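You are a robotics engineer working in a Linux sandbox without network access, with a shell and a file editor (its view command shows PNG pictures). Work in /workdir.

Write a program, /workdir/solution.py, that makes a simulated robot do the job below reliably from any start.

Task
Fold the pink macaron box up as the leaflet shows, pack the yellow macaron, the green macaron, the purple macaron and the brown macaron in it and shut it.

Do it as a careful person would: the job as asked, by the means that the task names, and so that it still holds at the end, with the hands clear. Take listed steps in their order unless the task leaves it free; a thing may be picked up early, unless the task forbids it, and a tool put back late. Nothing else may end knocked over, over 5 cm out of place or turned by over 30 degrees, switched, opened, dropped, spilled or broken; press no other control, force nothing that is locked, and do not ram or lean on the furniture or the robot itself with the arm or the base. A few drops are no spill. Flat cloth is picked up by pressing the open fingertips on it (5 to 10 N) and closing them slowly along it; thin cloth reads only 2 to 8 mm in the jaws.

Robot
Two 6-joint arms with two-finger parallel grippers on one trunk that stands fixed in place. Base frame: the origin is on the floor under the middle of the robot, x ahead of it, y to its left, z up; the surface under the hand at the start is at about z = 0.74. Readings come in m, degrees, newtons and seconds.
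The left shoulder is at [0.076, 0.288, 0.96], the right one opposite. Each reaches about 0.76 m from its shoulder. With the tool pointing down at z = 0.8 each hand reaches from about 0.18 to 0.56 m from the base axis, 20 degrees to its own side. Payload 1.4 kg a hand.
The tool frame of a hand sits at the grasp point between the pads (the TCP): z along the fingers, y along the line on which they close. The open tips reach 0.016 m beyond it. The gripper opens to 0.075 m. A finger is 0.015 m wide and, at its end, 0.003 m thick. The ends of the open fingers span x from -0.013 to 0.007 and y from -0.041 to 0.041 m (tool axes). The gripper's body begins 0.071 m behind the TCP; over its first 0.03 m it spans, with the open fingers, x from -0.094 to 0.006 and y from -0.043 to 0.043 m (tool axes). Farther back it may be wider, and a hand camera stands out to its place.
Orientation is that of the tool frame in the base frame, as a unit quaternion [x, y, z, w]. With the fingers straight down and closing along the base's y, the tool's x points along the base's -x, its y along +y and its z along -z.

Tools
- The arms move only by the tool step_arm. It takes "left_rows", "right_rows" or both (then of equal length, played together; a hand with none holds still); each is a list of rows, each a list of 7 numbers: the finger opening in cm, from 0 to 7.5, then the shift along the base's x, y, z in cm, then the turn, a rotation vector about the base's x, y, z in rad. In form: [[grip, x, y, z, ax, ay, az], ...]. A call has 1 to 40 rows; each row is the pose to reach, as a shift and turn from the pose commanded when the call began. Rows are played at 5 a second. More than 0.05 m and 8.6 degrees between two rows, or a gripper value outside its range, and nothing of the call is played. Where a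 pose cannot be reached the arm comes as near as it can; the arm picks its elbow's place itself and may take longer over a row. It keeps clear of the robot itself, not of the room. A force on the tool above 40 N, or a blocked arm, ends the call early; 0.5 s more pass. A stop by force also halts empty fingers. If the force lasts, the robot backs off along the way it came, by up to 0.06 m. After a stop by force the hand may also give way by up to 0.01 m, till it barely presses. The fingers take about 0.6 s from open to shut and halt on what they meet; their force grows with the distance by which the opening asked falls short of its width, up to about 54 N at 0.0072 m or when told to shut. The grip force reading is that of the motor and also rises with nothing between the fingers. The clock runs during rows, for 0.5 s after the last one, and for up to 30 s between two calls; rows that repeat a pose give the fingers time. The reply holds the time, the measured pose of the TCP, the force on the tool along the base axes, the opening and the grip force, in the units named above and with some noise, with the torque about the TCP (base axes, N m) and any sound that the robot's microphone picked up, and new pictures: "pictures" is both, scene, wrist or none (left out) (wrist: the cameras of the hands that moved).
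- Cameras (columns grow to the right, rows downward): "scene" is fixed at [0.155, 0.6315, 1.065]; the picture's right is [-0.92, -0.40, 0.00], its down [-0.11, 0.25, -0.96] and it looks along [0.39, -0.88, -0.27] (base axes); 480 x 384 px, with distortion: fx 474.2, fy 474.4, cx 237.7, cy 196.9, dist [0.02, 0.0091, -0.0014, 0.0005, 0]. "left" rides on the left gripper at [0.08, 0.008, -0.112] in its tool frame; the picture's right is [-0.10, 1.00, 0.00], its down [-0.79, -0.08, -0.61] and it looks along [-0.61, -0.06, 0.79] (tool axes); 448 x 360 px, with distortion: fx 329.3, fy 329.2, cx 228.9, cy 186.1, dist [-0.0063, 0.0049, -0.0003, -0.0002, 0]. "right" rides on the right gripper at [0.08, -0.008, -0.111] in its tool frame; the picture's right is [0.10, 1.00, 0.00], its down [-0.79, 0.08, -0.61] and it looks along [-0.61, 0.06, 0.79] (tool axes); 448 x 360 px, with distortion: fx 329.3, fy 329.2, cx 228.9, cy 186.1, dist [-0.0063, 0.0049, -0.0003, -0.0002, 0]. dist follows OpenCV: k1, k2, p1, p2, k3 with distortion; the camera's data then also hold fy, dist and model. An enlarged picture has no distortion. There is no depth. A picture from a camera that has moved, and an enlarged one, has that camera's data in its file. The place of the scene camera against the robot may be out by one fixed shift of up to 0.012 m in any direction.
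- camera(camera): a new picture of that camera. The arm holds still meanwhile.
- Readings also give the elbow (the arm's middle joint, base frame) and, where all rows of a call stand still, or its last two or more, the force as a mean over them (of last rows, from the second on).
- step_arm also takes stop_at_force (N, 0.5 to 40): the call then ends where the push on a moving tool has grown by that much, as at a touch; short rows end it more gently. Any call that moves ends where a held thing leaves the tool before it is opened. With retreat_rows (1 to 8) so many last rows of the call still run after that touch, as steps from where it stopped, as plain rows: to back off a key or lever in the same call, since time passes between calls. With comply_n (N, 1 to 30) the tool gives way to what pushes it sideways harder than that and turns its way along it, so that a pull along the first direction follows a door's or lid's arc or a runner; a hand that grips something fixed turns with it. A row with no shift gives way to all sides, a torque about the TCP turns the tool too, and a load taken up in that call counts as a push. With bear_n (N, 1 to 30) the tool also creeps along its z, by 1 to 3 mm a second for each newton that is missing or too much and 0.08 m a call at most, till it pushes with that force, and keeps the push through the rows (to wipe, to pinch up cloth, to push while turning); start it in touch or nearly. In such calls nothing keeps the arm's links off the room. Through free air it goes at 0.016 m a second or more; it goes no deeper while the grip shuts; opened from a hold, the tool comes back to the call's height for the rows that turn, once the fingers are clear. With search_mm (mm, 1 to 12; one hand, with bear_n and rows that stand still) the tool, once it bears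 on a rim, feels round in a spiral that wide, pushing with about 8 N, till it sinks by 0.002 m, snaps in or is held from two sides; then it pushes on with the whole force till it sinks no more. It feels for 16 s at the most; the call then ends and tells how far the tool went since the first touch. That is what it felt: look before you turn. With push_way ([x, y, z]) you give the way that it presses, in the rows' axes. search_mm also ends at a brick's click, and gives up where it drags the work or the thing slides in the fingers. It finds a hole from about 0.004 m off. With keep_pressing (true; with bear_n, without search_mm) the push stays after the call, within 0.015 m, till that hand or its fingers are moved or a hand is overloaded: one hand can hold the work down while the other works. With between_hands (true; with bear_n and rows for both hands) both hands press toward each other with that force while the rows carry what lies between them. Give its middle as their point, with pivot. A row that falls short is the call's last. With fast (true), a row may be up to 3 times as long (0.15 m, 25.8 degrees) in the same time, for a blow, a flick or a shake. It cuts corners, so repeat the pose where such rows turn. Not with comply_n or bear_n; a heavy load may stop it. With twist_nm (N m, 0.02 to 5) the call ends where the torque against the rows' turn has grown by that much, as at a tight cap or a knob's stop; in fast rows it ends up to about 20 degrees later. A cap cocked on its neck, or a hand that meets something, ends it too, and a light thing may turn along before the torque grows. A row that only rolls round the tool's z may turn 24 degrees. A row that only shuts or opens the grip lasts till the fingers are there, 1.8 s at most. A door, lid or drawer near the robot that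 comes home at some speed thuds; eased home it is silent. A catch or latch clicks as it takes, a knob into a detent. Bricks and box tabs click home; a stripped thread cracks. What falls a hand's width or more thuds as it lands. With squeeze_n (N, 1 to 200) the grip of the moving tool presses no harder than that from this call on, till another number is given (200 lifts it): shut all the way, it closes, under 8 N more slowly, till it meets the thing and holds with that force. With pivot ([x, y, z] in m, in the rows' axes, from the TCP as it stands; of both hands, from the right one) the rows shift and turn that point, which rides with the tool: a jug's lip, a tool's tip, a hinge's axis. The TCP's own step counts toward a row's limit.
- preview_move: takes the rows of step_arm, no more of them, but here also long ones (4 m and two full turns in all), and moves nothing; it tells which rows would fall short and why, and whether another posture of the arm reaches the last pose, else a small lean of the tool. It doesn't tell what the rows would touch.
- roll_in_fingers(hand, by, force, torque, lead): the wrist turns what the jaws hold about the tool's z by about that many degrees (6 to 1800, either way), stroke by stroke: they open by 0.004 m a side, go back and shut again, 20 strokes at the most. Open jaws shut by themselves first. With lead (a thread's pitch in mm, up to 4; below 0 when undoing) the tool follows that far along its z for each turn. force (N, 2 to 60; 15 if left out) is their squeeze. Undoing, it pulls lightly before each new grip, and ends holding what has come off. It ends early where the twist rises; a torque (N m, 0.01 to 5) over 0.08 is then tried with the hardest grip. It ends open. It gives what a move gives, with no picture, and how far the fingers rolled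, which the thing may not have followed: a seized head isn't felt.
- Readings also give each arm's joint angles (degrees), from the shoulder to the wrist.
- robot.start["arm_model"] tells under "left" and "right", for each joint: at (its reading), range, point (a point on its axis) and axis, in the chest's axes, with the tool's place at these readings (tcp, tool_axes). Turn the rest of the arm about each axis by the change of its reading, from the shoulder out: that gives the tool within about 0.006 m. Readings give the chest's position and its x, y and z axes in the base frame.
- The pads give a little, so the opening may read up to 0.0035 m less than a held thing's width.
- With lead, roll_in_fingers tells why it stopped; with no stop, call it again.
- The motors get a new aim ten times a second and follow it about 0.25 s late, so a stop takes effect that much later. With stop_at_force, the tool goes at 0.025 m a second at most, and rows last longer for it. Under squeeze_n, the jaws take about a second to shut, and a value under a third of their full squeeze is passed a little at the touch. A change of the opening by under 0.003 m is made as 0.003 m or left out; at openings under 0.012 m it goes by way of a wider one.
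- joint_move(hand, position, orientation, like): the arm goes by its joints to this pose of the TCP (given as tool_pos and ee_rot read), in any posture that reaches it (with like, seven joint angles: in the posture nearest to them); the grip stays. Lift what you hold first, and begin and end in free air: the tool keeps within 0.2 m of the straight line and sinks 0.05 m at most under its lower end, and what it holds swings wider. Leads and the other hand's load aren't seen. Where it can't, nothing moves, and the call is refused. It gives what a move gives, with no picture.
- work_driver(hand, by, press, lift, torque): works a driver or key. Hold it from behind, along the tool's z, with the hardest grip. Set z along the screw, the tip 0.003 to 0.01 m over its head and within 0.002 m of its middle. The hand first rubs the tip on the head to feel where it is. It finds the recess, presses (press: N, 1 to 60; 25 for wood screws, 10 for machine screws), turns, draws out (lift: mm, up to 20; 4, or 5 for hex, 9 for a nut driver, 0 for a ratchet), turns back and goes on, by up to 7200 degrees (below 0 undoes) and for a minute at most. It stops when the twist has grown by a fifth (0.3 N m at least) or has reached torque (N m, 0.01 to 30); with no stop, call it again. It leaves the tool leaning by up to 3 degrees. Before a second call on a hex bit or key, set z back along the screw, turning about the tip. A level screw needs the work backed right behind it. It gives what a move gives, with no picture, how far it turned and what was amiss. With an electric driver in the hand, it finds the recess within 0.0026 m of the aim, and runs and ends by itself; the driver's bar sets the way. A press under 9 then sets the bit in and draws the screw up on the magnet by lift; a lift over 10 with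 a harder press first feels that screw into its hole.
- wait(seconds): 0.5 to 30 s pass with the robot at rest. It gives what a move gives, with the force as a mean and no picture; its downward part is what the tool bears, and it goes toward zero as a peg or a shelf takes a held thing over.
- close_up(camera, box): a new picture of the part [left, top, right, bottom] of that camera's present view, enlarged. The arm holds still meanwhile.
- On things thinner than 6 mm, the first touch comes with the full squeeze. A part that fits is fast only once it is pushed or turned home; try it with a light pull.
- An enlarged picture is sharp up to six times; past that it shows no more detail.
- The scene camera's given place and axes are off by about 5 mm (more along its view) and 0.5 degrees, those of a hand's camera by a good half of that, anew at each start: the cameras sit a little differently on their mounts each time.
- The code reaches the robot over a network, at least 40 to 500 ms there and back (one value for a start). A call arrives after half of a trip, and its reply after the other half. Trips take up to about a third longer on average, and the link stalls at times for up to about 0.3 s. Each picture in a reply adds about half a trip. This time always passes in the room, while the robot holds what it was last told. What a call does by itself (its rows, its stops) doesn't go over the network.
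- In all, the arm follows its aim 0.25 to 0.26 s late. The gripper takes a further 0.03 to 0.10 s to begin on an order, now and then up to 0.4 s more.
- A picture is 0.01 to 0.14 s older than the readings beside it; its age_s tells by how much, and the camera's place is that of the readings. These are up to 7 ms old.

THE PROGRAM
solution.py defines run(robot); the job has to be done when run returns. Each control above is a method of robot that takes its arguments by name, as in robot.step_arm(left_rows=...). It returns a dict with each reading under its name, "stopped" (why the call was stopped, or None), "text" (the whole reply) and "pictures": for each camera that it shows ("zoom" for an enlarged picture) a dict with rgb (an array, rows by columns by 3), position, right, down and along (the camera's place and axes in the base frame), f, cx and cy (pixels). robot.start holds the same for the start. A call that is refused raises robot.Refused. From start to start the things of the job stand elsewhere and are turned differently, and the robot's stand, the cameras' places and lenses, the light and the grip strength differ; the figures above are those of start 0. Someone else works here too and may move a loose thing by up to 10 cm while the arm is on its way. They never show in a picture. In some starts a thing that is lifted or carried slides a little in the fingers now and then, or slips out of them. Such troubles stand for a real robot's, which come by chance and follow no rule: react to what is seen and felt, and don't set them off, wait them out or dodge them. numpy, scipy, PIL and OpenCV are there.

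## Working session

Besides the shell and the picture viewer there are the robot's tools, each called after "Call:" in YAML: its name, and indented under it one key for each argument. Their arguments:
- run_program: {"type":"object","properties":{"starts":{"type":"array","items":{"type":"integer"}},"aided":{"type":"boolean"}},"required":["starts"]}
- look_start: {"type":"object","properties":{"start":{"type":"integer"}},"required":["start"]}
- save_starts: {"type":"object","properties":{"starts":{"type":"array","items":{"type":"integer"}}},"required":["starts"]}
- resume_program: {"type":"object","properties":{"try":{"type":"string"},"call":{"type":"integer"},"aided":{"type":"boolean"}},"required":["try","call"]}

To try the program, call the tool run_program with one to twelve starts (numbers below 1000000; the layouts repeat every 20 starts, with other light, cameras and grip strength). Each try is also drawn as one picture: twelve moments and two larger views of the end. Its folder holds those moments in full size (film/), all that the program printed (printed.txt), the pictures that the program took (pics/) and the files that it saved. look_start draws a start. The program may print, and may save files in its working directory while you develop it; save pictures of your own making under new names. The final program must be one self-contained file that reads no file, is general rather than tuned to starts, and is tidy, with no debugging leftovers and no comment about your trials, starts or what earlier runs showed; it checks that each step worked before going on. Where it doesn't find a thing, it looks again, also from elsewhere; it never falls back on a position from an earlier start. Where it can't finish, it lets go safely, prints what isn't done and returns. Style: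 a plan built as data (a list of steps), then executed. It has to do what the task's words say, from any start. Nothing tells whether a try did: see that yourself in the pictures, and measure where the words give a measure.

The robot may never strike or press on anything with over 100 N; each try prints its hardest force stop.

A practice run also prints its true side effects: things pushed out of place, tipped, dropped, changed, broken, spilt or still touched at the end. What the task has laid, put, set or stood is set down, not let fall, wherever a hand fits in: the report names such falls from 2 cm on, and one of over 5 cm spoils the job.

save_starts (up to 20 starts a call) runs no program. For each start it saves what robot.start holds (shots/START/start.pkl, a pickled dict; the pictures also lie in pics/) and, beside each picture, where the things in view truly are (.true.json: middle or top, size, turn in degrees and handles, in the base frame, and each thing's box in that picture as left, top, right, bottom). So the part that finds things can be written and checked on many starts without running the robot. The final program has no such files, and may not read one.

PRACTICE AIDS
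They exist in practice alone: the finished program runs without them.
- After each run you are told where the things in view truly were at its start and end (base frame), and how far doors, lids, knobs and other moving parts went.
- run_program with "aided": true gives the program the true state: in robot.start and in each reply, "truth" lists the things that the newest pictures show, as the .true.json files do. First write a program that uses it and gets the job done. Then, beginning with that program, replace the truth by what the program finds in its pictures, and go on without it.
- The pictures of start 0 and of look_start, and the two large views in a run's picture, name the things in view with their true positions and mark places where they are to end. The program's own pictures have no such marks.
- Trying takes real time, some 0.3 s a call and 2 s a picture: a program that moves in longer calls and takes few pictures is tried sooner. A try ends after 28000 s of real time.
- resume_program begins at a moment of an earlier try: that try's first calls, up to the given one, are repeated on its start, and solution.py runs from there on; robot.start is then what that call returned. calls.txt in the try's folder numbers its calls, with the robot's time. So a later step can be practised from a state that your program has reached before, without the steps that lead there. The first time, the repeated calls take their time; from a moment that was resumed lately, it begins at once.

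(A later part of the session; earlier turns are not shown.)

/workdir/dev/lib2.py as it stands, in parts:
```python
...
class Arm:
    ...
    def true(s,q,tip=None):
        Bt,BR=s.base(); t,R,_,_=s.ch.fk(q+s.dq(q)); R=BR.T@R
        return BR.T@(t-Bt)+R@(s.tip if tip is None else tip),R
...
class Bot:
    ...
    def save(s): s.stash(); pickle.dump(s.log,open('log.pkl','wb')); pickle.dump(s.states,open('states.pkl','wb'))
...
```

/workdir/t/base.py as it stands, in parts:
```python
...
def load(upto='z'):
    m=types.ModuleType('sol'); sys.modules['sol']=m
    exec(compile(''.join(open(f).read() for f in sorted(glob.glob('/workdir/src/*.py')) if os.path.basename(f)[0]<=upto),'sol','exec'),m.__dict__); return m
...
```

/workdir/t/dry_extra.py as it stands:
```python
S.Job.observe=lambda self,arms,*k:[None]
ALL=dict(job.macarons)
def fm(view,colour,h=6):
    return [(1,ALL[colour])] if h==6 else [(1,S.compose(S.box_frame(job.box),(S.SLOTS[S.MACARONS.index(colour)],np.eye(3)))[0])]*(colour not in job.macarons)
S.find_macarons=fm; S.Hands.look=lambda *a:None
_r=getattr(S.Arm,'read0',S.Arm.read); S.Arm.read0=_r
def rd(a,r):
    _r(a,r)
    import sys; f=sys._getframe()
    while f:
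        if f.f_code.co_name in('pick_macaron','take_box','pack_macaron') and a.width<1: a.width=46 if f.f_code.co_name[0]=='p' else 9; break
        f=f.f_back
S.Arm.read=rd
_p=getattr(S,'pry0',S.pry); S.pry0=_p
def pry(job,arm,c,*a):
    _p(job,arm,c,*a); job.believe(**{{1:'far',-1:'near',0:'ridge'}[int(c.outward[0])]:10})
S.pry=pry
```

```bash
cd /workdir; cat src/f_lid.py src/g_pack.py
```

```text
# ---------------------------------------------------------------- the back wall and the lid

END_ON = np.array([[-1., 0, 0], [0, 0, 1], [0, 1, 0]])
BEHIND, OVER_RAISED, OVER_FLAT = (-50, 320, 215, 0, 0, 25), (-50, 185, 215, -35, 5, 8), (-30, 290, 130, -90, 10, 20)
OVER_SHUT, ON_LID = (0, 40, 150, 0, 0, 20), (-16, -163, 0, 0, -2, 30)
LID_CHOICES = grid(dict(back=(0, 48), lid=(0, 30)), 6)
SHUT_CHOICES = grid(dict(back=(30, 90), lid=(10, 90)), 10)
PINNED_CHOICES = [dict(roll=angle, back=angle, lid=0, z=76.5 * cos_sin(angle)[1]) for angle in (0, 3, 6, 9, 12)]
PINNED_CHOICES += [dict(roll=0, back=angle, lid=3, z=0) for angle in (8, 14, 20)]


def tipped(angle):
    """The box's frame when it is tipped forward over its front edge."""
    origin, axes = about(78 * Y, turn(-angle * X))
    return origin + min(angle, 3) * Z, axes


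def wall_grip(tilt, opening=0, z=20):
    return *compose(tipped(tilt), (vec(0, 73, z), DOWN)), opening


def on_panel(name, angles, u, v, opening, tilt=0, roll=0, up=0):
    """A stop with the fingers on both faces of a panel, pointing toward the box."""
    return *compose(panel_frames(angles, tipped(tilt))[name], (vec(u, v, 1.5 + up), END_ON @ turn(roll * Z))), opening


def under_lid(back, lid, slope, along=15, gap=0, force=0, tilt=0):
    """A stop with the shut fingers, at this slope, against the lid's outer face."""
    place, axes = compose(panel_frames(dict(back=back, lid=lid), tipped(tilt))['lid'], (vec(0, -124.7 - along, -2.5 - gap), np.eye(3)))
    return place, turn(-20 * cos_sin(slope)[0] * Z) @ lean(0, 0, slope - 90), 0, force * axes[:, 2]


def take_box(job, z=20):
    """Takes the double front wall in the left hand."""
    if job.carrying:
        return
    job.inspect(job.left, ACROSS)
    job.hover(job.left, (vec(0, 73, 85), DOWN, 36))
    job.move(job.left, wall_grip(0, 36, z), wall_grip(0, 0, z), step=15, hold=4, squeeze_n=35)
    job.carrying = z
    if not 4 < job.left.width < 14:
        raise Trouble('the front wall is not in the fingers')


def working_x(job, wanted=340):
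    """The x nearest to the wanted one that keeps the box on the table and off the plate."""
    return np.clip(wanted, job.plate - 215, job.plate - 112)


def carry_box(job, y, yaw=0, z=20, x=340):
    job.move(job.left, wall_grip(3, 0, z))
    job.believe(x=working_x(job, x), y=y, yaw=yaw)
    job.move(job.left, wall_grip(3, 0, z), wall_grip(0, 0, z), step=15)


def release_box(job):
    place = job.left.aimed()
    job.move(job.left, (place, None, 26), hold=2, squeeze_n=200)
    job.carrying = 0
    job.rise(job.left)


def raise_back(job):
    """Tips the box forward, gets a finger under the back wall's top and folds the wall up as the box comes down."""
    left, right = job.arms
    job.park(right, BEHIND)
    take_box(job)
    carry_box(job, 20)
    job.move(right, (vec(0, -360, 130), lean(0, 0, -30), 0), (vec(0, -350, 60), lean(0, 0, -55)))
    job.move(left, *map(wall_grip, (3, 14, 28, 42)))
    job.move(right, under_lid(0, 0, 20, 100, 80, tilt=42), under_lid(0, 0, 14, gap=15, tilt=42))
    way = ((0, 3, 14, 42), (8, 8, 14, 31), (18, 10, 14, 20), (28, 10, 14, 10), (40, 10, 15, -2))
    job.move_both({right: [under_lid(back, lid, slope, force=min(back / 4, 3.5), tilt=tilt) for back, lid, slope, tilt in way],
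                   left: [wall_grip(tilt) for *_, tilt in way]}, step=50, angle=12)
    job.move(right, *(under_lid(back, 10, slope, force=3.8) for back, slope in ((55, 20), (72, 28), (90, 35))), step=6)
    job.move_both({right: [under_lid(72, 10, 28), under_lid(55, 10, 20), under_lid(42, 10, 15), under_lid(36, 10, 15, 50, 22)],
                   left: [wall_grip(0)]}, step=8)
    job.believe(back=36, lid=10)
    job.move(right, under_lid(36, 10, 20, 100, 65), under_lid(36, 10, 30, 200, 70), under_lid(36, 10, 35, 240, 0))


def bend_wing(job, side):
    """Takes a wing of the raised lid between the fingers and rolls it round its crease."""
    arm, s, name = job.right, SIDES[side], f'{side} wing'
    take_box(job)
    tilt, roll, first = (0, 0, 0) if side == 'far' else (12, -180, 45)
    carry_box(job, *((90, 0) if side == 'far' else (100, -10)))
    job.move(job.left, wall_grip(tilt))

    def wing(angle, v=-232, opening=0):
        return on_panel(name, {**job.box, name: angle}, 86 * s, v, opening, tilt, roll)

    def beyond(u, roll):
        return on_panel('lid', job.box, u, -345, 70, tilt, roll)

    way = [beyond(0, 0)] + ([] if side == 'far' else [beyond(0, -45), beyond(-40, -90)])
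    job.move(arm, *way)
    job.move(arm, wing(first, -335, 70), wing(first, opening=70), wing(first), step=20, hold=3)
    job.move(arm, *map(wing, range(130, first, -10)[::-1]))
    job.move(arm, *map(wing, range(120, 69, -10)), wing(70, opening=20), wing(70, -335, 20), step=15)
    job.move(arm, *way[::-1][:2])
    job.move(job.left, wall_grip(0))
    job.believe(**{name: 68})


def bend_flap(job):
    """Takes the tuck flap between the fingers and bends it over while laying the lid down."""
    arm = job.right
    take_box(job)
    carry_box(job, 60, x=320)
    back, lid = job.angle('back'), job.angle('lid')

    def flap(angle, lowered=1, opening=0, v=-278):
        return on_panel('flap', dict(back=back + (4 - back) * lowered, lid=lid * (1 - lowered), flap=angle), -20, v, opening)

    job.move(arm, flap(0, 0, 70, -345))
    job.move(arm, flap(0, 0, 70), flap(0, 0), step=15, hold=3)
    job.move(arm, *(flap(7 * k, k / 10) for k in range(1, 11)), *map(flap, range(75, 131, 5)))
    job.move(arm, *map(flap, range(120, 69, -10)), flap(70, 1, 30), flap(70, 1, 30, -330))
    job.believe(back=16, lid=4, flap=67)


def pin_lid(job):
    """Presses the lid flat on the table with the left hand, which lifts the box's front a little."""
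    arm = job.left
    if job.carrying:
        release_box(job)
    job.park(job.right, OVER_FLAT)
    spot, axes = mirrored(arm, ON_LID)
    job.move(arm, (spot + vec(0, 43, 110), axes, 0), (spot + 45 * Z,))
    job.move(arm, (spot + 14 * Z,), step=5)
    job.holder = arm
    job.bear(arm, spot + 7 * Z, 22)
    job.believe(back=7, lid=0)
    job.observe([job.right], PINNED_CHOICES)


def press_wing(job, side):
    """Folds a wing flat on the pinned lid, so that it springs back to upright only."""
    arm, s, name = job.right, SIDES[side], f'{side} wing'
    if job.holder is None:
        pin_lid(job)
    crease = Crease(67.2 * s, -220, (s, 0))
    arm.tip = vec(7, -37.5 * s, 16)
    job.move(arm, (crease.point(30, 75), lean(90, 7 * s, -30), 75), (crease.point(30, 28),))
    job.track(arm, [crease.behind(angle, 31, force) for angle, force in
                    ((70, 0), (90, 2.5), (110, 4.5), (130, 6), (145, 7), (158, 8), (168, 10), (174, 13))])
    job.move(arm, *(crease.behind(angle, 33) for angle in (165, 145, 120, 95)), (crease.point(12, 76),), step=8)
    job.believe(**{name: 96})


def unpin_lid(job):
    job.park(job.right, BEHIND)
    if job.holder:
        place = job.left.aimed()
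        job.move(job.left, (place,), (place + 3 * Z,), (place + vec(0, 15, 40),), (vec(0, -100, 110),), step=12)
    job.holder = None
    job.believe(back=14, lid=3)


def shut_lid(job):
    """Pushes the lid down with one hand while a leaning finger of the other guides the flap in behind the front wall."""
    left, right = job.arms

    def horn(angle, out=0, force=0):
        c, s = cos_sin(angle)
        opening = 9.8 * c + 21.2 * s + 2.5
        return vec(0, 78 - opening / 2 * c + out * s, 30 + opening / 2 * s + out * c), lean(0, 0, angle), opening, -force * Y

    def lid(angle, slope, force=0, forward=0, back=90, gap=0):
        place, axes, opening, push = under_lid(back, angle, slope, 48, gap, force)
        return place, axes, opening, push + forward * Y

    job.park_away(right)
    take_box(job, 30)
    carry_box(job, 70, z=30)
    job.park(right, BEHIND)
    job.move(right, under_lid(36, 10, 35, 240, 0), under_lid(36, 10, 30, 200, 70), under_lid(36, 10, 20, 100, 65))
    job.move(right, lid(10, 15, back=36, gap=12), step=15)
    job.move(right, lid(10, 15, back=38), lid(13, 20, 1.5, back=55), lid(16, 28, 2.5, back=72), lid(19, 35, 3, back=88), step=6)
    job.move(right, lid(26, 40, 4.5), step=4)
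    job.move(left, *(horn(angle, force=2) for angle in (0, 12, 25, 38, 50)), angle=4)
    job.move(right, lid(42, 48, 4.5), lid(55, 54, 4.5), lid(68, 58, 5), step=3)
    for leaning, angle, force, forward in ((40, 68, 6, 0), (30, 68, 7, 1), (20, 70, 8, 1), (16, 76, 10, 1), (20, 80, 11, 1)):
        job.move_both({left: [horn(leaning)], right: [lid(angle, 60, force, forward)]}, step=2, angle=3, hold=2)
    job.move_both({left: [horn(28), horn(28, 10), horn(28, 60)], right: [lid(82, 62, 8, 2)]}, step=6, squeeze_n=200)
    job.carrying = 0
    job.move(right, lid(86, 65, 9, 2), lid(90, 65, 12, 2), step=3, hold=3)
    job.move(right, lid(90, 65), lid(90, 65, gap=60), step=3)
    job.believe(back=89, lid=91, flap=87)


def press_lid(job):
    """Presses a lid that is nearly shut down and forward, close to its flap."""
    arm = job.right
    job.park(job.left, ASIDE)
    job.park(arm, OVER_SHUT)
    job.hover(arm, (vec(0, 30, 110), lean(0, 0, -20), 0))
    job.move(arm, *((vec(0, v, z), None, None, force * vec(0, .15, -1)) for v, z, force in ((34, 80, 0), (38, 54, 10), (40, 50, 18))),
             step=3, hold=3)
    job.move(arm, (vec(0, 40, 54),), (vec(0, 40, 110),), step=6)
    job.believe(back=89, lid=91)


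# ---------------------------------------------------------------- the macarons

SLOTS = [vec(u, v, 3) for us, vs in (((27, -27), (-30, 26)), ((34, -34, 0), (-30, 26, -2))) for u in us for v in vs]
PACKING_X = 360
PEEK = (-15, 40, 145, 0, 10, 8)


def in_box(job, place):
    origin, axes = box_frame(job.box)
    return (place - origin) @ axes


def look_inside(job):
    """Notes which macarons lie in the box, and where."""
    job.park_away(job.hands.other(job.packer))
    job.park(job.packer, PEEK)
    view, = job.observe([job.packer])
    job.packed = {}
    for colour in MACARONS:
        for _, place in find_macarons(view, colour, 3):
            if abs(in_box(job, place)[:2]).max() < 58:
                job.packed.setdefault(colour, in_box(job, place))


def seek_macaron(job, colour):
    """Looks for a macaron from both sides, on the plate and before it."""
    views = []
    for arm in job.arms:
        job.park_away(job.hands.other(arm))
        for x, yaw in ((job.plate - 130, -15), (job.plate - 130, 20), (300, 0)):
            job.park_away(arm, (x, 150, 220, yaw, -10, 20))
            views.append(job.hands.look(arm))
    place = place_macarons(views, job.row, 330).get(colour)
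    if place is None:
        raise Trouble(f'the {colour} macaron was not seen')
    job.macarons[colour] = place


def make_way(job, place):
    """Brings the box to where both hands reach into it, and its lid is not in the way to this place."""
    u, v, _ = in_box(job, place)
    least = -50 if u > 135 else 130
    if job.carrying or v < least - 25 or abs(job.box['x'] - working_x(job, PACKING_X)) > 25 or abs(job.box['yaw']) > 10:
        job.park_away(job.right)
        take_box(job)
        carry_box(job, np.clip(min(place[1] - least, *(other[1] + 50 for other in job.macarons.values())), -150, 60), x=PACKING_X)
        release_box(job)


def hover_over(job, arm, colour, axes):
    """Brings the open fingers just over a macaron, looking again on the way; gives its place."""
    place = job.macarons.pop(colour)
    job.move(arm, (vec(*place[:2], 110) - 40 * X, axes, 70), step=40)
    for height in (70, 36, 36, 36):
        job.move(arm, (place - height * axes[:, 2] + 6.5 * Z,), hold=2)
        found = [seen for _, seen in find_macarons(job.hands.look(arm), colour) if np.linalg.norm(seen - place) < 130]
        if not found:
            break
        moved, place = np.linalg.norm(found[0] - place), found[0]
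        if height == 36 and moved < 5:
            return place
        if moved > 40:
            job.macarons[colour] = place
            break
        if moved > 15:
            job.rise(arm, 70)
    raise Trouble(f'the {colour} macaron is not where it was')


def stretch(arm, place):
    return np.linalg.norm((place - arm.chain.points[0])[:2])


def leaning_for(arm, place):
    """The hand leans back the more, the farther it reaches."""
    return np.interp(stretch(arm, place), [480, 600], [22, 36])


def check_load(job):
    if not 38 < job.loaded.width < 52:
        job.loaded = None
        raise Trouble('the macaron is not in the fingers')


def pick_macaron(job, colour):
    """Takes a macaron gently by its rim, and lifts it just over the box's walls."""
    arm = job.packer
    job.use(WORLD)
    place = hover_over(job, arm, colour, lean(0, -leaning_for(arm, job.macarons[colour])))
    job.steer(arm, place + 30 * Z)
    job.steer(arm, place + 6.5 * Z)
    job.move(arm, (None, None, 0), hold=8, squeeze_n=3)
    job.loaded, job.taken_from = arm, place
    check_load(job)
    job.move(arm, (vec(*place[:2], 62),), step=12, hold=0)
    job.believe()


def set_down(job, place):
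    """Lowers the macaron till it stands on this place, and lifts the open hand off it."""
    arm = job.loaded
    check_load(job)
    job.steer(arm, place + 40 * Z)
    check_load(job)
    job.steer(arm, place + 21 * Z)
    with suppress(Trouble):
        job.touch(arm, arm.aimed() - 4 * Z, 8)
    job.move(arm, (None, None, 54), hold=3)
    job.loaded = None
    job.move(arm, (vec(*arm.aimed()[:2], 60),), step=10)
    job.move(arm, (None, None, 75), squeeze_n=200)


def put_back(job):
    """Returns a macaron that is still in the hand to where it was taken from."""
    if job.loaded:
        job.use(WORLD)
        job.move(job.loaded, (vec(*job.taken_from[:2], 62), lean(0, -leaning_for(job.loaded, job.taken_from))), step=20)
        set_down(job, job.taken_from)
        job.believe()


def pack_macaron(job, colour):
    """Brings a macaron to a free place in the box."""
    put_back(job)
    job.fixed = [name for name in PANELS if name not in ('back', 'lid')]
    if colour not in job.macarons:
        seek_macaron(job, colour)
    make_way(job, job.macarons[colour])
    arm = job.packer = min(job.arms, key=lambda arm: max(stretch(arm, job.macarons[colour]), stretch(arm, box_frame(job.box)[0]) + 70))
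    look_inside(job)
    if colour in job.packed:
        return
    slot = max(SLOTS, key=lambda slot: min([47] + [np.linalg.norm(slot - other) for other in job.packed.values()]))
    pick_macaron(job, colour)
    leaning = min(leaning_for(arm, job.taken_from) - 8, np.interp(job.box['x'] + slot[0], [255, 340], [-3, 22]))
    job.hover(arm, (vec(*slot[:2], 62), lean(0, -leaning)))
    set_down(job, slot)
```

```bash
cd /workdir; cat src/x_looks.py src/y_plan.py; cat t/dry.py
```

```text
# ---------------------------------------------------------------- looking at the result, and letting go

def look_along(job, hand, scans):
    job.inspect(getattr(job, hand), ALONG, *scans)


def look_at_front(job, scans):
    job.inspect(job.left, ACROSS, *scans)


def look_at_raised_lid(job, scans):
    job.park(job.right, BEHIND)
    job.inspect(job.right, OVER_RAISED, *scans)
    job.park(job.right, BEHIND)


def look_at_flat_lid(job, scans):
    job.inspect(job.right, OVER_FLAT, *scans)


def look_from_both_sides(job, pose, scans):
    job.park(job.right, pose)
    job.park(job.left, ACROSS)
    job.observe(job.arms, *scans)


def back_off(job, arm):
    """Opens a hand a little and draws it back along its fingers."""
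    arm.tip = FINGERTIP
    place, axes = arm.pose(arm.aim)
    opening = None if arm is job.loaded else min(arm.width + 12, 75)
    job.move(arm, (place, None, opening), hold=2, **({} if arm is job.loaded else dict(squeeze_n=200)))
    job.move(arm, (place - 60 * axes[:, 2] + 10 * Z,), step=10)


def withdraw(job):
    """Gets both hands clear of the box after a trouble."""
    if not job.box:
        return
    job.believe()
    lid_up = job.angle(*FRONT) > 240
    for arm in sorted(job.arms[::-1], key=lambda arm: arm is job.holder):
        with suppress(Trouble):
            if arm is job.left and job.carrying:
                job.move(arm, wall_grip(0, 0, job.carrying), step=10, angle=4)
                release_box(job)
            else:
                back_off(job, arm)
        with suppress(Trouble):
            place = arm.aimed()
            if arm is job.right and lid_up and place[1] < -76 and abs(place[0]) < 120:
                job.move(arm, (vec(place[0], -350, place[2] + 10),))
            job.park(arm, BEHIND if arm is job.right and lid_up else ASIDE)
    job.holder, job.carrying = None, 0
    with suppress(Trouble):
        job.observe(job.arms)


# ---------------------------------------------------------------- the plan

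# A step is done once, then looked at, and done again while its check fails.
Step = namedtuple('Step', 'name act look check tries needed', defaults=[3, lambda job: True])


def stands(creases, low, high=180):
    """A check that these creases together are folded so far."""
    return lambda job: low <= job.angle(*creases) <= high


def latched(job):
    return 'click' in job.hands.heard and 255 < job.angle(*FRONT) < 285


def shut(job):
    return job.angle('back') > 82 and job.angle('back', 'lid') > 175


def tray_steps():
    for side in SIDES:
        yield Step(f'fold the {side} side up', partial(fold_side, side=side),
                   partial(look_along, hand='right', scans=[side_choices(side)]), stands([side], 85), 7)
    for side, end in (('near', 'back'), ('far', 'back'), ('far', 'front'), ('near', 'front')):
        ear = f'{side} {end} ear'
        yield Step(f'fold the {ear} in', partial(fold_ear, side=side, end=end),
                   partial(look_along, hand='left' if end == 'front' else 'right', scans=[grid({ear: (-40, 110)})]),
                   stands([ear], 65), 4)
    look_at_strip = partial(look_at_front, scans=[STRIP_CHOICES])
    yield Step('raise the front wall', raise_front, look_at_strip, stands(FRONT, 35), 6)
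    yield Step('crease the top of the front wall', crease_ridge, look_at_strip, stands(['ridge', 'inner'], 42))
    for side in SIDES:
        yield Step(f'set the {side} side upright', partial(square_side, side=side),
                   partial(look_along, hand='left', scans=[grid({side: (75, 95)})]), stands([side], 84), 3, stands([side], 0, 87))
    look_at_wall = partial(look_at_front, scans=[FRONT_CHOICES])
    yield Step('roll the inner wall into its slots', roll_front, look_at_wall, latched, 5)
    yield Step('seat the front wall', seat_front, look_at_wall, stands(FRONT, 255, 285), 1)


def lid_steps():
    look_at_back = partial(look_at_raised_lid, scans=[LID_CHOICES])
    yield Step('raise the back wall', raise_back, look_at_back, stands(['back'], 26), 4)
    for side in SIDES:
        wing = f'{side} wing'
        yield Step(f'bend the {wing} of the lid', partial(bend_wing, side=side),
                   partial(look_at_raised_lid, scans=[grid({wing: (0, 90)})]), stands([wing], 50), 4)
    yield Step('bend the tuck flap', bend_flap,
               partial(look_at_raised_lid, scans=[LID_CHOICES, grid(dict(flap=(0, 90)))]), stands(['flap'], 55), 4)
    for side in SIDES:
        wing = f'{side} wing'
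        yield Step(f'crease the {wing}', partial(press_wing, side=side),
                   partial(look_at_flat_lid, scans=[PINNED_CHOICES, grid({wing: (0, 110)})]), stands([wing], 88), 4)
    yield Step('let the lid go', unpin_lid, partial(look_from_both_sides, pose=BEHIND, scans=[LID_CHOICES]),
               stands(FRONT, 255, 285), 2)
    yield Step('raise the back wall again', raise_back, look_at_back, stands(['back'], 26), 4)


def build_plan():
    plan = [Step('find the blank and the macarons', survey, lambda job: None, lambda job: bool(job.box)),
            *tray_steps(), *lid_steps()]
    plan += [Step(f'pack the {colour} macaron', partial(pack_macaron, colour=colour), look_inside,
                  lambda job, colour=colour: colour in job.packed, 5) for colour in MACARONS]
    look_at_lid = partial(look_from_both_sides, pose=ASIDE, scans=[SHUT_CHOICES])
    plan += [Step('shut the lid', shut_lid, look_at_lid, stands(['back', 'lid'], 130, 200), 4),
             Step('press the lid home', press_lid, look_at_lid, shut, 3, lambda job: not shut(job))]
    return plan


def attempt(job, name, action):
    """Says whether an action went through; after a trouble, the hands are drawn back."""
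    try:
        action(job)
        return True
    except Trouble as trouble:
        print(f'{name}: {trouble}')
        withdraw(job)
        return False


def perform(job, step):
    """Tries a step till its check holds; says whether it does."""
    if not step.needed(job):
        return True
    for _ in range(step.tries):
        attempt(job, step.name, step.act)
        if any(attempt(job, step.name, step.look) for _ in range(2)) and step.check(job):
            return True
    return False


def run(robot):
    job, plan = Job(robot), build_plan()
    for number, step in enumerate(plan):
        if not perform(job, step):
            attempt(job, 'put the macaron back', put_back)
            withdraw(job)
            print('Not done: ' + '; '.join(step.name for step in plan[number:]))
            return
    print('The box is folded, packed and shut.')
"dry.py layout.. : kinematic margins per step"
from base import *
from scipy.spatial import cKDTree
S=load(); Rot=S.Rotation; J=S.JOINTS
class Fake:
    class Refused(Exception): pass
    def __init__(s,n):
        s.start=start(n); s.ch={h:S.Chain(s.start['arm_model'][h],np.array(s.start['chest position'])) for h in('left','right')}; s.q={h:c.rest.copy() for h,c in s.ch.items()}; s.g={h:75 for h in s.ch}; s.bad={}; s.n=0
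    def reply(s):
        r=dict(text='',stopped=None)
        for h,c in s.ch.items():
            t,R=c.forward(s.q[h])[:2]; r.update({h+'_tool_pos':t/1000,h+'_ee_rot':Rot.from_matrix(R).as_quat(),h+'_force':[0,0,0],h+'_moment':[0,0,0],h+'_joint angles':np.insert(np.degrees(s.q[h]),2,0),h+'_grip_width':s.g[h]/1000,h+'_grasp_force':0})
        return r
    def check(s,miss):
        C={};Lk={};o={'reach':5.5-miss}
        def put(k,v): o[k]=min(o.get(k,999),v)
        for a in s.job.arms:
            h=a.name; q=s.q[h]; t,R,P,A=s.ch[h].forward(q); X,nf=hand(s.g[h],a.side); W=X@R.T+t
            put('plat'+h[0],np.hypot(np.maximum(W[:,0]-146,0),np.maximum(W[:,2]-844,0)).min()-20)
            l=[P[2],P[3],t+R@[-42.5,0,-167],t+R@[-42.5,0,-131]]; Lk[h]=np.vstack([x+(y-x)*np.linspace(0,1,12)[:,None] for x,y in zip(l,l[1:])])
            t,R=a.tool(a.aim if 0 else q); C[h]=W=X@R.T+t; put('low'+h[0],W[nf:,2].min()-15)
            m=np.minimum(np.degrees(q)-LIM[:,0],LIM[:,1]-np.degrees(q)); put('J%d'%(m.argmin()+1)+h[0],m.min()-5); put('elbow'+h[0],160-np.degrees(q[2]))
            put('leaf'+h[0],(s.job.plate+75+.3*W[:,2]-W[:,0])[W[:,2]<230].min(initial=99)-3)
        o['hands']=cKDTree(C['left']).query(C['right'])[0].min()-8; o['links']=np.linalg.norm(Lk['left'][:,None]-Lk['right'],axis=2).min()-142
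        f=sys._getframe()
        while f.f_code.co_name not in('move_both',): f=f.f_back
        while f.f_code.co_name in('move','move_both','track','touch'): f=f.f_back
        if f.f_code.co_name in('park','rise','hover_over','steer','pick_macaron','set_down','carry_box') or f.f_code.co_name=='raise_back' and 0:
            key=tuple(s.job.box.items())
            if key!=s.__dict__.get('key'):
                fr=S.panel_frames(s.job.box,S.box_frame(s.job.box)); s.key=key; s.tree=cKDTree(np.vstack([boxpts(p.corners.min(0),p.corners.max(0),7)@fr[n][1].T+fr[n][0] for n,p in S.PANELS.items() if n!='floor']))
            for h,W in C.items():
                W=W[W[:,2]>60]; o['card'+h[0]]=s.tree.query(W)[0].min()-8 if not(h=='left' and (s.job.carrying or f.f_code.co_name=='rise') or s.job.holder and s.job.holder.name==h) else 99
        for k,v in o.items():
            if v<min(5,s.bad.get(k,(99,))[0]): s.bad[k]=(int(np.floor(v)),f.f_code.co_name+':%d'%(f.f_lineno-f.f_code.co_firstlineno))
    def step_arm(s,**kw):
        s.n+=1; T0={h:c.forward(s.q[h])[:2] for h,c in s.ch.items()}; n=max(len(kw.get(h+'_rows',[])) for h in s.ch); last=None
        for i in range(n):
            miss=0
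            for h,c in s.ch.items():
                if h+'_rows' in kw:
                    r=np.array(kw[h+'_rows'][i]); p=T0[h][0]+r[1:4]*10; s.q[h]=c.solve(p,S.exp_turn(r[4:])@T0[h][1],s.q[h]); s.g[h]=r[0]*10
            qq=np.r_[s.q['left'],s.q['right']]
            if last is None or i==n-1 or abs(qq-last).max()>.05: s.check(0); last=qq
        return s.reply()
    def __getattr__(s,k):
        def f(**kw): s.n+=1; return s.reply()
        return f
def dry(n,only=None):
    f=Fake(n); job=f.job=S.Job(f); x,y,yaw,mx,my=LAY[n]; job.plate=mx-35
    ys=sorted(t['centre'][1]*1000 for g in glob.glob(f'/workdir/shots/{n}/pics/*.true.json') for t in json.load(open(g))['things'] if t['name']=='macaron')
    job.macarons={c:S.vec(mx,ys[-1]-80*i,6) for i,c in enumerate(S.MACARONS)}
    S.Job.observe=lambda *a,**k:[None]
    def touch(self,arm,p,n=0): self.move(arm,(p-5*S.Z,)); return p[2]-5
    S.Job.touch=touch; S.Arm.felt=lambda a:(a.push,a.aimed()); S.Arm.at=lambda a:a.aimed()
    if os.path.exists('/workdir/t/dry_extra.py'): exec(open('/workdir/t/dry_extra.py').read(),dict(S=S,np=np,job=job))
    for a in job.arms: f.q[a.name]=q=a.solve(*S.mirrored(a,S.HOME),a.q); a.q=q; a.settle(q)
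    job.believe(x=x,y=y,yaw=yaw); out=[]
    for i,st in list(enumerate(S.build_plan()))[1:]:
        if only and i>=only[1]: break
        f.bad={}
        if only and i<only[0]:
            if i==only[0]-1: job.believe(x=min(355,job.plate-122),y=20,yaw=0,back=36*(i>12),lid=10*(i>12),**(dict(far=90,near=90,front=90,ridge=90,inner=90,**{f'{s} {e} ear':90 for s in('far','near') for e in('front','back')}) if i>11 else {}),**({'flap':67,'far wing':97,'near wing':97} if i>17 else {}))
            continue
        try: st.act(job); st.look(job)
        except S.Trouble as e: out.append(f'{i} TROUBLE {e}')
        if f.bad: out.append(f'| {i} {getattr(st.act,"func",st.act).__name__} '+' '.join(f'{k}={v[0]}@{v[1]}' for k,v in f.bad.items()))
    print('LAYOUT',n,LAY[n][:4],'calls',f.n,*out,sep=' ')
only=[tuple(map(int,a.split('-'))) for a in sys.argv[1:] if '-' in a]
for n in sys.argv[1:]:
    if '-' not in n: dry(int(n),only and only[0])
```

```bash
cd /workdir; for n in 1 16 15; do python3 - <<EOF
import json,glob
seen={}
for g in sorted(glob.glob('shots/$n/pics/*.true.json')):
    for t in json.load(open(g))['things']:
        k=(t['name'],tuple(round(1000*x) for x in t.get('centre',t.get('top',[0,0,0]))))
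        seen[k]={a:b for a,b in t.items() if a not in('name','centre','box','handles','picture_box')}
print($n)
for k,v in seen.items(): print(' ',k,str(v)[:150])
EOF
done; ls shots/1/pics; python3 - <<'EOF'
from PIL import Image
ims=[Image.open(f'/workdir/shots/{n}/pics/000_scene.png') for n in (1,16)]
W=Image.new('RGB',(1440,576))
for i,im in enumerate(ims): W.paste(im.resize((720,576)),(720*i,0))
W.save('/tmp/g.png')
EOF
```

```text
1
  ('pink macaron box', (269, -62, 741)) {'size': [0.143, 0.153, 0.003], 'yaw': 170.0, 'tilt': 0, 'foot_top_z': [0.74, 0.743]}
  ('macaron', (442, 27, 757)) {'size': [0.046, 0.046, 0.023], 'yaw': 91.0, 'tilt': 0, 'foot_top_z': [0.746, 0.769]}
  ('pink macaron box inside', (268, -64, 743)) {'top': [0.268, -0.064, 0.743], 'size': [0.116, 0.116], 'yaw': 170.0}
  ('macaron', (444, -53, 757)) {'size': [0.046, 0.046, 0.023], 'yaw': 131.0, 'tilt': 0, 'foot_top_z': [0.746, 0.769]}
  ('macaron', (445, -133, 757)) {'size': [0.046, 0.046, 0.023], 'yaw': 171.0, 'tilt': 0, 'foot_top_z': [0.746, 0.769]}
  ('macaron', (446, -213, 757)) {'size': [0.046, 0.046, 0.023], 'yaw': -149.0, 'tilt': 0, 'foot_top_z': [0.746, 0.769]}
  ('pink macaron box inner wall', (297, 90, 741)) {'moves': 'turns', 'axis': [0.98, -0.18, 0.0], 'pivot': [0.292, 0.067, 0.741], 'now': 0.0, 'shut_open': [90.0, 0.0]}
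  ('pink macaron box wall top', (292, 64, 741)) {'moves': 'turns', 'axis': [0.98, -0.18, 0.0], 'pivot': [0.291, 0.06, 0.741], 'now': -0.0, 'shut_open': [90.0, 0.0]}
  ('pink macaron box front wall', (287, 37, 741)) {'moves': 'turns', 'axis': [0.98, -0.18, 0.0], 'pivot': [0.282, 0.013, 0.741], 'now': -0.0, 'shut_open': [90.0, 0.0]}
  ('pink macaron box left front ear', (381, 21, 741)) {'moves': 'turns', 'axis': [0.98, -0.18, 0.0], 'pivot': [0.377, -0.008, 0.741], 'now': -0.0, 'shut_open': [90.0, 0.0]}
  ('pink macaron box right front ear', (193, 55, 741)) {'moves': 'turns', 'axis': [0.98, -0.18, 0.0], 'pivot': [0.187, 0.027, 0.741], 'now': -0.0, 'shut_open': [90.0, 0.0]}
  ('pink macaron box left lid wing', (317, -274, 741)) {'moves': 'turns', 'axis': [-0.18, -0.98, 0.0], 'pivot': [0.3, -0.268, 0.741], 'now': 0.0, 'shut_open': [90.0, 0.0]}
  ('pink macaron box left back ear', (345, -178, 741)) {'moves': 'turns', 'axis': [-0.98, 0.18, 0.0], 'pivot': [0.35, -0.152, 0.741], 'now': 0.0, 'shut_open': [90.0, 0.0]}
  ('pink macaron box left side', (363, -80, 741)) {'moves': 'turns', 'axis': [-0.18, -0.98, 0.0], 'pivot': [0.339, -0.075, 0.741], 'now': -0.0, 'shut_open': [90.0, 0.0]}
  ('pink macaron box lid', (234, -256, 741)) {'moves': 'turns', 'axis': [-0.98, 0.18, 0.0], 'pivot': [0.246, -0.185, 0.741], 'now': 0.0, 'shut_open': [90.0, 0.0]}
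  ('pink macaron box back wall', (251, -162, 741)) {'moves': 'turns', 'axis': [-0.98, 0.18, 0.0], 'pivot': [0.255, -0.138, 0.741], 'now': -0.0, 'shut_open': [90.0, 0.0]}
16
  ('pink macaron box', (229, 154, 741)) {'size': [0.143, 0.153, 0.003], 'yaw': -175.0, 'tilt': 0, 'foot_top_z': [0.74, 0.743]}
  ('macaron', (444, 177, 757)) {'size': [0.046, 0.046, 0.023], 'yaw': 86.0, 'tilt': 0, 'foot_top_z': [0.746, 0.769]}
  ('macaron', (439, 97, 757)) {'size': [0.046, 0.046, 0.023], 'yaw': 126.0, 'tilt': 0, 'foot_top_z': [0.746, 0.769]}
  ('macaron', (434, 18, 757)) {'size': [0.046, 0.046, 0.023], 'yaw': 166.0, 'tilt': 0, 'foot_top_z': [0.746, 0.769]}
  ('macaron', (428, -62, 757)) {'size': [0.046, 0.046, 0.023], 'yaw': -154.0, 'tilt': 0, 'foot_top_z': [0.746, 0.769]}
  ('pink macaron box left front ear', (316, 264, 741)) {'moves': 'turns', 'axis': [1.0, 0.08, 0.0], 'pivot': [0.319, 0.234, 0.741], 'now': -0.0, 'shut_open': [90.0, 0.0]}
  ('pink macaron box left side', (324, 161, 741)) {'moves': 'turns', 'axis': [0.08, -1.0, 0.0], 'pivot': [0.3, 0.159, 0.741], 'now': -0.0, 'shut_open': [90.0, 0.0]}
  ('pink macaron box front wall', (221, 254, 741)) {'moves': 'turns', 'axis': [1.0, 0.08, 0.0], 'pivot': [0.223, 0.23, 0.741], 'now': -0.0, 'shut_open': [90.0, 0.0]}
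  ('pink macaron box wall top', (219, 281, 741)) {'moves': 'turns', 'axis': [1.0, 0.08, 0.0], 'pivot': [0.219, 0.278, 0.741], 'now': -0.0, 'shut_open': [90.0, 0.0]}
  ('pink macaron box inner wall', (216, 308, 741)) {'moves': 'turns', 'axis': [1.0, 0.08, 0.0], 'pivot': [0.218, 0.285, 0.741], 'now': 0.0, 'shut_open': [90.0, 0.0]}
  ('pink macaron box left back ear', (333, 62, 741)) {'moves': 'turns', 'axis': [-1.0, -0.08, 0.0], 'pivot': [0.331, 0.089, 0.741], 'now': 0.0, 'shut_open': [90.0, 0.0]}
  ('pink macaron box back wall', (237, 53, 741)) {'moves': 'turns', 'axis': [-1.0, -0.08, 0.0], 'pivot': [0.235, 0.077, 0.741], 'now': -0.0, 'shut_open': [90.0, 0.0]}
  ('long plate', (436, 57, 743)) {'size': [0.32, 0.07, 0.006], 'yaw': -94.0, 'tilt': 0, 'foot_top_z': [0.74, 0.746]}
  ('roller handle', (420, 445, 767)) {'size': [0.028, 0.028, 0.054], 'yaw': -90.0, 'tilt': 0, 'foot_top_z': [0.74, 0.794]}
  ('ribbed ring', (325, 445, 747)) {'size': [0.048, 0.048, 0.015], 'yaw': -90.0, 'tilt': 0, 'foot_top_z': [0.74, 0.755]}
  ('beaded ring', (230, 445, 745)) {'size': [0.05, 0.05, 0.01], 'yaw': -90.0, 'tilt': 0, 'foot_top_z': [0.74, 0.75]}
15
  ('pink macaron box', (303, 136, 741)) {'size': [0.143, 0.153, 0.003], 'yaw': -175.0, 'tilt': 0, 'foot_top_z': [0.74, 0.743]}
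  ('macaron', (488, 111, 757)) {'size': [0.046, 0.046, 0.023], 'yaw': 87.0, 'tilt': 0, 'foot_top_z': [0.746, 0.769]}
  ('pink macaron box inside', (304, 134, 743)) {'top': [0.304, 0.134, 0.743], 'size': [0.116, 0.116], 'yaw': -175.0}
  ('macaron', (484, 31, 757)) {'size': [0.046, 0.046, 0.023], 'yaw': 127.0, 'tilt': 0, 'foot_top_z': [0.746, 0.769]}
  ('macaron', (479, -49, 757)) {'size': [0.046, 0.046, 0.023], 'yaw': 167.0, 'tilt': 0, 'foot_top_z': [0.746, 0.769]}
  ('macaron', (475, -129, 757)) {'size': [0.046, 0.046, 0.023], 'yaw': -153.0, 'tilt': 0, 'foot_top_z': [0.746, 0.769]}
  ('pink macaron box front wall', (294, 236, 741)) {'moves': 'turns', 'axis': [1.0, 0.09, 0.0], 'pivot': [0.296, 0.212, 0.741], 'now': -0.0, 'shut_open': [90.0, 0.0]}
  ('pink macaron box wall top', (291, 264, 741)) {'moves': 'turns', 'axis': [1.0, 0.09, 0.0], 'pivot': [0.292, 0.26, 0.741], 'now': -0.0, 'shut_open': [90.0, 0.0]}
  ('pink macaron box left front ear', (389, 247, 741)) {'moves': 'turns', 'axis': [1.0, 0.09, 0.0], 'pivot': [0.392, 0.218, 0.741], 'now': -0.0, 'shut_open': [90.0, 0.0]}
  ('pink macaron box inner wall', (289, 290, 741)) {'moves': 'turns', 'axis': [1.0, 0.09, 0.0], 'pivot': [0.291, 0.267, 0.741], 'now': 0.0, 'shut_open': [90.0, 0.0]}
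  ('pink macaron box left side', (399, 145, 741)) {'moves': 'turns', 'axis': [0.09, -1.0, 0.0], 'pivot': [0.375, 0.143, 0.741], 'now': -0.0, 'shut_open': [90.0, 0.0]}
  ('ribbed ring', (375, 395, 747)) {'size': [0.048, 0.048, 0.015], 'yaw': -90.0, 'tilt': 0, 'foot_top_z': [0.74, 0.755]}
  ('beaded ring', (280, 395, 745)) {'size': [0.05, 0.05, 0.01], 'yaw': -90.0, 'tilt': 0, 'foot_top_z': [0.74, 0.75]}
  ('pink macaron box back wall', (313, 36, 741)) {'moves': 'turns', 'axis': [-1.0, -0.09, 0.0], 'pivot': [0.311, 0.06, 0.741], 'now': -0.0, 'shut_open': [90.0, 0.0]}
  ('roller handle', (470, 395, 767)) {'size': [0.028, 0.028, 0.054], 'yaw': -90.0, 'tilt': 0, 'foot_top_z': [0.74, 0.794]}
  ('pink macaron box left back ear', (408, 45, 741)) {'moves': 'turns', 'axis': [-1.0, -0.09, 0.0], 'pivot': [0.406, 0.072, 0.741], 'now': 0.0, 'shut_open': [90.0, 0.0]}
000_left.json
000_left.png
000_left.true.json
000_right.json
000_right.png
000_right.true.json
000_scene.json
000_scene.png
000_scene.true.json
```

View /tmp/g.png

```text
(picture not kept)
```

```bash
cd /workdir; sed -n 1,60p src/b_vision.py
```

```text
# ---------------------------------------------------------------- the card

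class Panel:
    """A flat part of the card, with the crease that joins it to its parent."""

    def __init__(self, parent, crease, outward, corners, cut):
        self.parent, self.crease, self.axis = parent, vec(*crease, 1.5), vec(outward[1], -outward[0], 0)
        self.corners = np.c_[np.array(corners, float), np.full(len(corners), 1.5)]
        sides = np.roll(self.corners, -1, 0) - self.corners
        lengths = np.linalg.norm(sides, axis=1)
        self.normals = cross(sides, Z) / lengths[:, None]
        self.normals *= np.sign(self.normals[0] @ (self.corners[0] - self.corners.mean(0)))
        self.reach = (self.normals * self.corners).sum(1)
        marks = [(i, along) for i, length in enumerate(lengths) if length > 9
                 for along in np.linspace(3, length - 3, max(2, int(length / 4))) / length]
        self.marks = np.array([self.corners[i] + along * sides[i] for i, along in marks])
        self.mark_normals = self.normals[[i for i, _ in marks]]
        self.mark_cut = np.array([cut[i] == 'x' for i, _ in marks])


def card_panels():
    """The blank; 'x' marks an edge that is cut, '-' one that is creased."""
    def band(width, v, end_width, end_v):
        return [(-width, v), (width, v), (end_width, end_v), (-end_width, end_v)]
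    panels = {
        'floor': Panel(None, (0, 0), (0, 1), band(71.5, -76.5, 71.5, 76.5), '----'),
        'front': Panel('floor', (0, 76.5), (0, 1), band(71.5, 76.5, 71.5, 124.6), '-x-x'),
        'ridge': Panel('front', (0, 124.6), (0, 1), band(68, 124.6, 68, 131.4), '----'),
        'inner': Panel('ridge', (0, 131.4), (0, 1), band(68, 131.4, 64.5, 176), '-x-x'),
        'back': Panel('floor', (0, -76.5), (0, -1), band(71.5, -76.5, 71.5, -124.7), '-x-x'),
        'lid': Panel('back', (0, -124.7), (0, -1), band(67.3, -124.7, 67.3, -267.8), '----'),
        'flap': Panel('lid', (0, -267.8), (0, -1), band(61.5, -267.8, 50.5, -307.5), '-xxx')}
    for side, s in (('far', 1), ('near', -1)):
        def flipped(corners, t=1):
            return [(s * u, t * v) for u, v in corners]
        panels[side] = Panel('floor', (s * 71.5, 0), (s, 0),
                             flipped([(71.5, -73), (119.5, -73), (119.5, 73), (71.5, 73)]), '-x--')
        for end, t in (('front', 1), ('back', -1)):
            panels[f'{side} {end} ear'] = Panel(side, (0, t * 73), (0, t), flipped(
                [(74.5, 73), (118, 73), (118, 113), (107, 131), (74.5, 131)], t), '-xxxx')
        panels[f'{side} wing'] = Panel('lid', (s * 67.2, 0), (s, 0), flipped(
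            [(67.3, -132.5), (79, -137.5), (90, -147), (99, -160), (106, -175), (106, -246), (67.3, -262)]), 'xxxxxx-')
        panels[f'{side} tab'] = Panel('inner', (0, 176), (0, 1), flipped(
            [(22, 176), (55, 176), (54, 179), (23, 179)]), '--x-')
    return panels


PANELS = card_panels()


def box_frame(state):
    """A state holds the box's x, y and yaw, the angle of each crease, and z, roll and pitch where it is lifted."""
    return (vec(state['x'], state['y'], state.get('z', 0)),
            turn(state['yaw'] * Z) @ turn([state.get('roll', 0), state.get('pitch', 0), 0]))


def on_table(state):
    return {key: value for key, value in state.items() if key not in ('z', 'roll', 'pitch')}
```

```bash
cd /workdir; cat t/base.py | head -60; cat t/mk.py | head -60; ls t; python3 - <<'EOF'
from PIL import Image
ims=[Image.open(f'/workdir/shots/{n}/pics/000_{c}.png') for n in (1,16) for c in ('left','right')]
W=Image.new('RGB',(896,720))
for i,im in enumerate(ims): W.paste(im,(448*(i%2),360*(i//2)))
W.save('/tmp/g.png')
EOF
```

```text
import sys,os,glob,pickle,json,types
os.environ['OMP_NUM_THREADS']='1'
import numpy as np
np.set_printoptions(precision=1,suppress=True,linewidth=170)
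def load(upto='z'):
    m=types.ModuleType('sol'); sys.modules['sol']=m
    exec(compile(''.join(open(f).read() for f in sorted(glob.glob('/workdir/src/*.py')) if os.path.basename(f)[0]<=upto),'sol','exec'),m.__dict__); return m
LAY=[(342,-54,18,544,-150),(269,-62,-10,444,-213),(332,-8,7,538,-139),(322,75,-23,538,-71),(355,13,-18,545,11),(318,9,6,537,0),(337,-35,-18,545,0),(323,26,2,484,-198),(381,69,-34,595,-120),(317,-60,-1,495,0),(357,-44,-13,542,0),(261,-13,7,491,0),(391,2,-17,589,0),(274,37,-21,491,0),(384,32,18,595,-170),(303,136,5,481,0),(229,154,5,436,-62),(297,52,-10,485,0),(273,40,2,487,0),(273,46,-23,495,0)]
def start(n): return pickle.load(open(f'/workdir/shots/{n}/start.pkl','rb'))
def things(n): return {t['name']:t for f in sorted(glob.glob(f'/workdir/shots/{n}/pics/*.true.json')) for t in json.load(open(f))['things']}
def boxpts(lo,hi,st=8):
    g=np.stack(np.meshgrid(*[np.linspace(a,b,max(2,int((b-a)/st)+1)) for a,b in zip(lo,hi)],indexing='ij'),-1).reshape(-1,3)
    return g[((g==lo)|(g==hi)).any(1)]
_H={}
def hand(g,side=1):
    g=round(g)
    if (g,side) in _H: return _H[g,side]
    f=[]
    for z in np.linspace(16,-71,14):
        th=3+(min(16-z,70))/70*19; x0=max(-94,-11-(16-z)*1.2)
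        for x in np.linspace(x0,7,max(2,int((7-x0)/8))):
            for s in(1,-1): f+=[[x,s*(g/2+th),z],[x,s*g/2,z]]
    rest=[boxpts([-94,-43,-101],[6,43,-71]),[[-42.5+30*np.cos(t),30*np.sin(t),z] for t in np.arange(0,6.28,.4) for z in np.arange(-105,-200,-10)],boxpts([-14,-14,-14],[14,14,14],7)+[80,8*side,-112],[[x,0,-125] for x in range(-10,70,8)]]
    _H[g,side]=np.vstack([f]+rest),len(f); return _H[g,side]
LIM=np.array([[-148,173],[-88,118],[2,175],[-88,88],[2,178],[-118,118]])
def montage(ims,cols,w,path='/tmp/g.png'):
    import cv2
    ims=[cv2.resize(np.ascontiguousarray(i),(w,int(w*.8)),interpolation=cv2.INTER_AREA) for i in ims]; ims+=[ims[0]*0]*(-len(ims)%cols)
    cv2.imwrite(path,np.vstack([np.hstack(ims[i:i+cols]) for i in range(0,len(ims),cols)])[...,::-1])
"mk.py [res=RUN_START:step] [last=N] [trust=1] [film=cam,u,v,z,size,fn,fn..] [final=1]"
import sys,glob,pickle
o=dict(a.split('=') for a in sys.argv[1:]); src=''.join(open(f).read() for f in sorted(glob.glob('/workdir/src/*.py')))
if not o.get('final'):
    st=s0=None
    if 'res' in o:
        r,i=o['res'].split(':'); d=f'/workdir/runs/{r}/'; z=pickle.load(open(d+'states.pkl','rb'))[int(i)]; st=pickle.dumps(z); print('resume',r,'call',z['n'])
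        s0=pickle.load(open(d+'log.pkl','rb'))['start']; s0={k:v for k,v in s0.items() if k not in('text','truth')}; s0['pictures']={c:{k:v for k,v in p.items() if k!='rgb'} for c,p in s0['pictures'].items()}
    f=o.get('film'); f=f and f.split(','); f=f and (f[0],[float(x) for x in f[1:4]],float(f[4]),f[5:])
    src+=open('/workdir/t/harness.py').read()+f"STATE={st!r}\nSTART0=_pk.loads({pickle.dumps(s0)!r})\nLAST={o.get('last')}\nTRUST={o.get('trust',0)}\nFILM={f!r}\n"+(open(o['extra']).read() if 'extra' in o else '')
open('/workdir/solution.py','w').write(src)
base.py
cal.py
col.py
collect.py
design.py
dry.py
dry_extra.py
ed.py
harness.py
hold.py
hold2.py
ld2.py
lf
lg
lookdesign.py
mk.py
ob.py
sheet.py
tr
xlim.py
```

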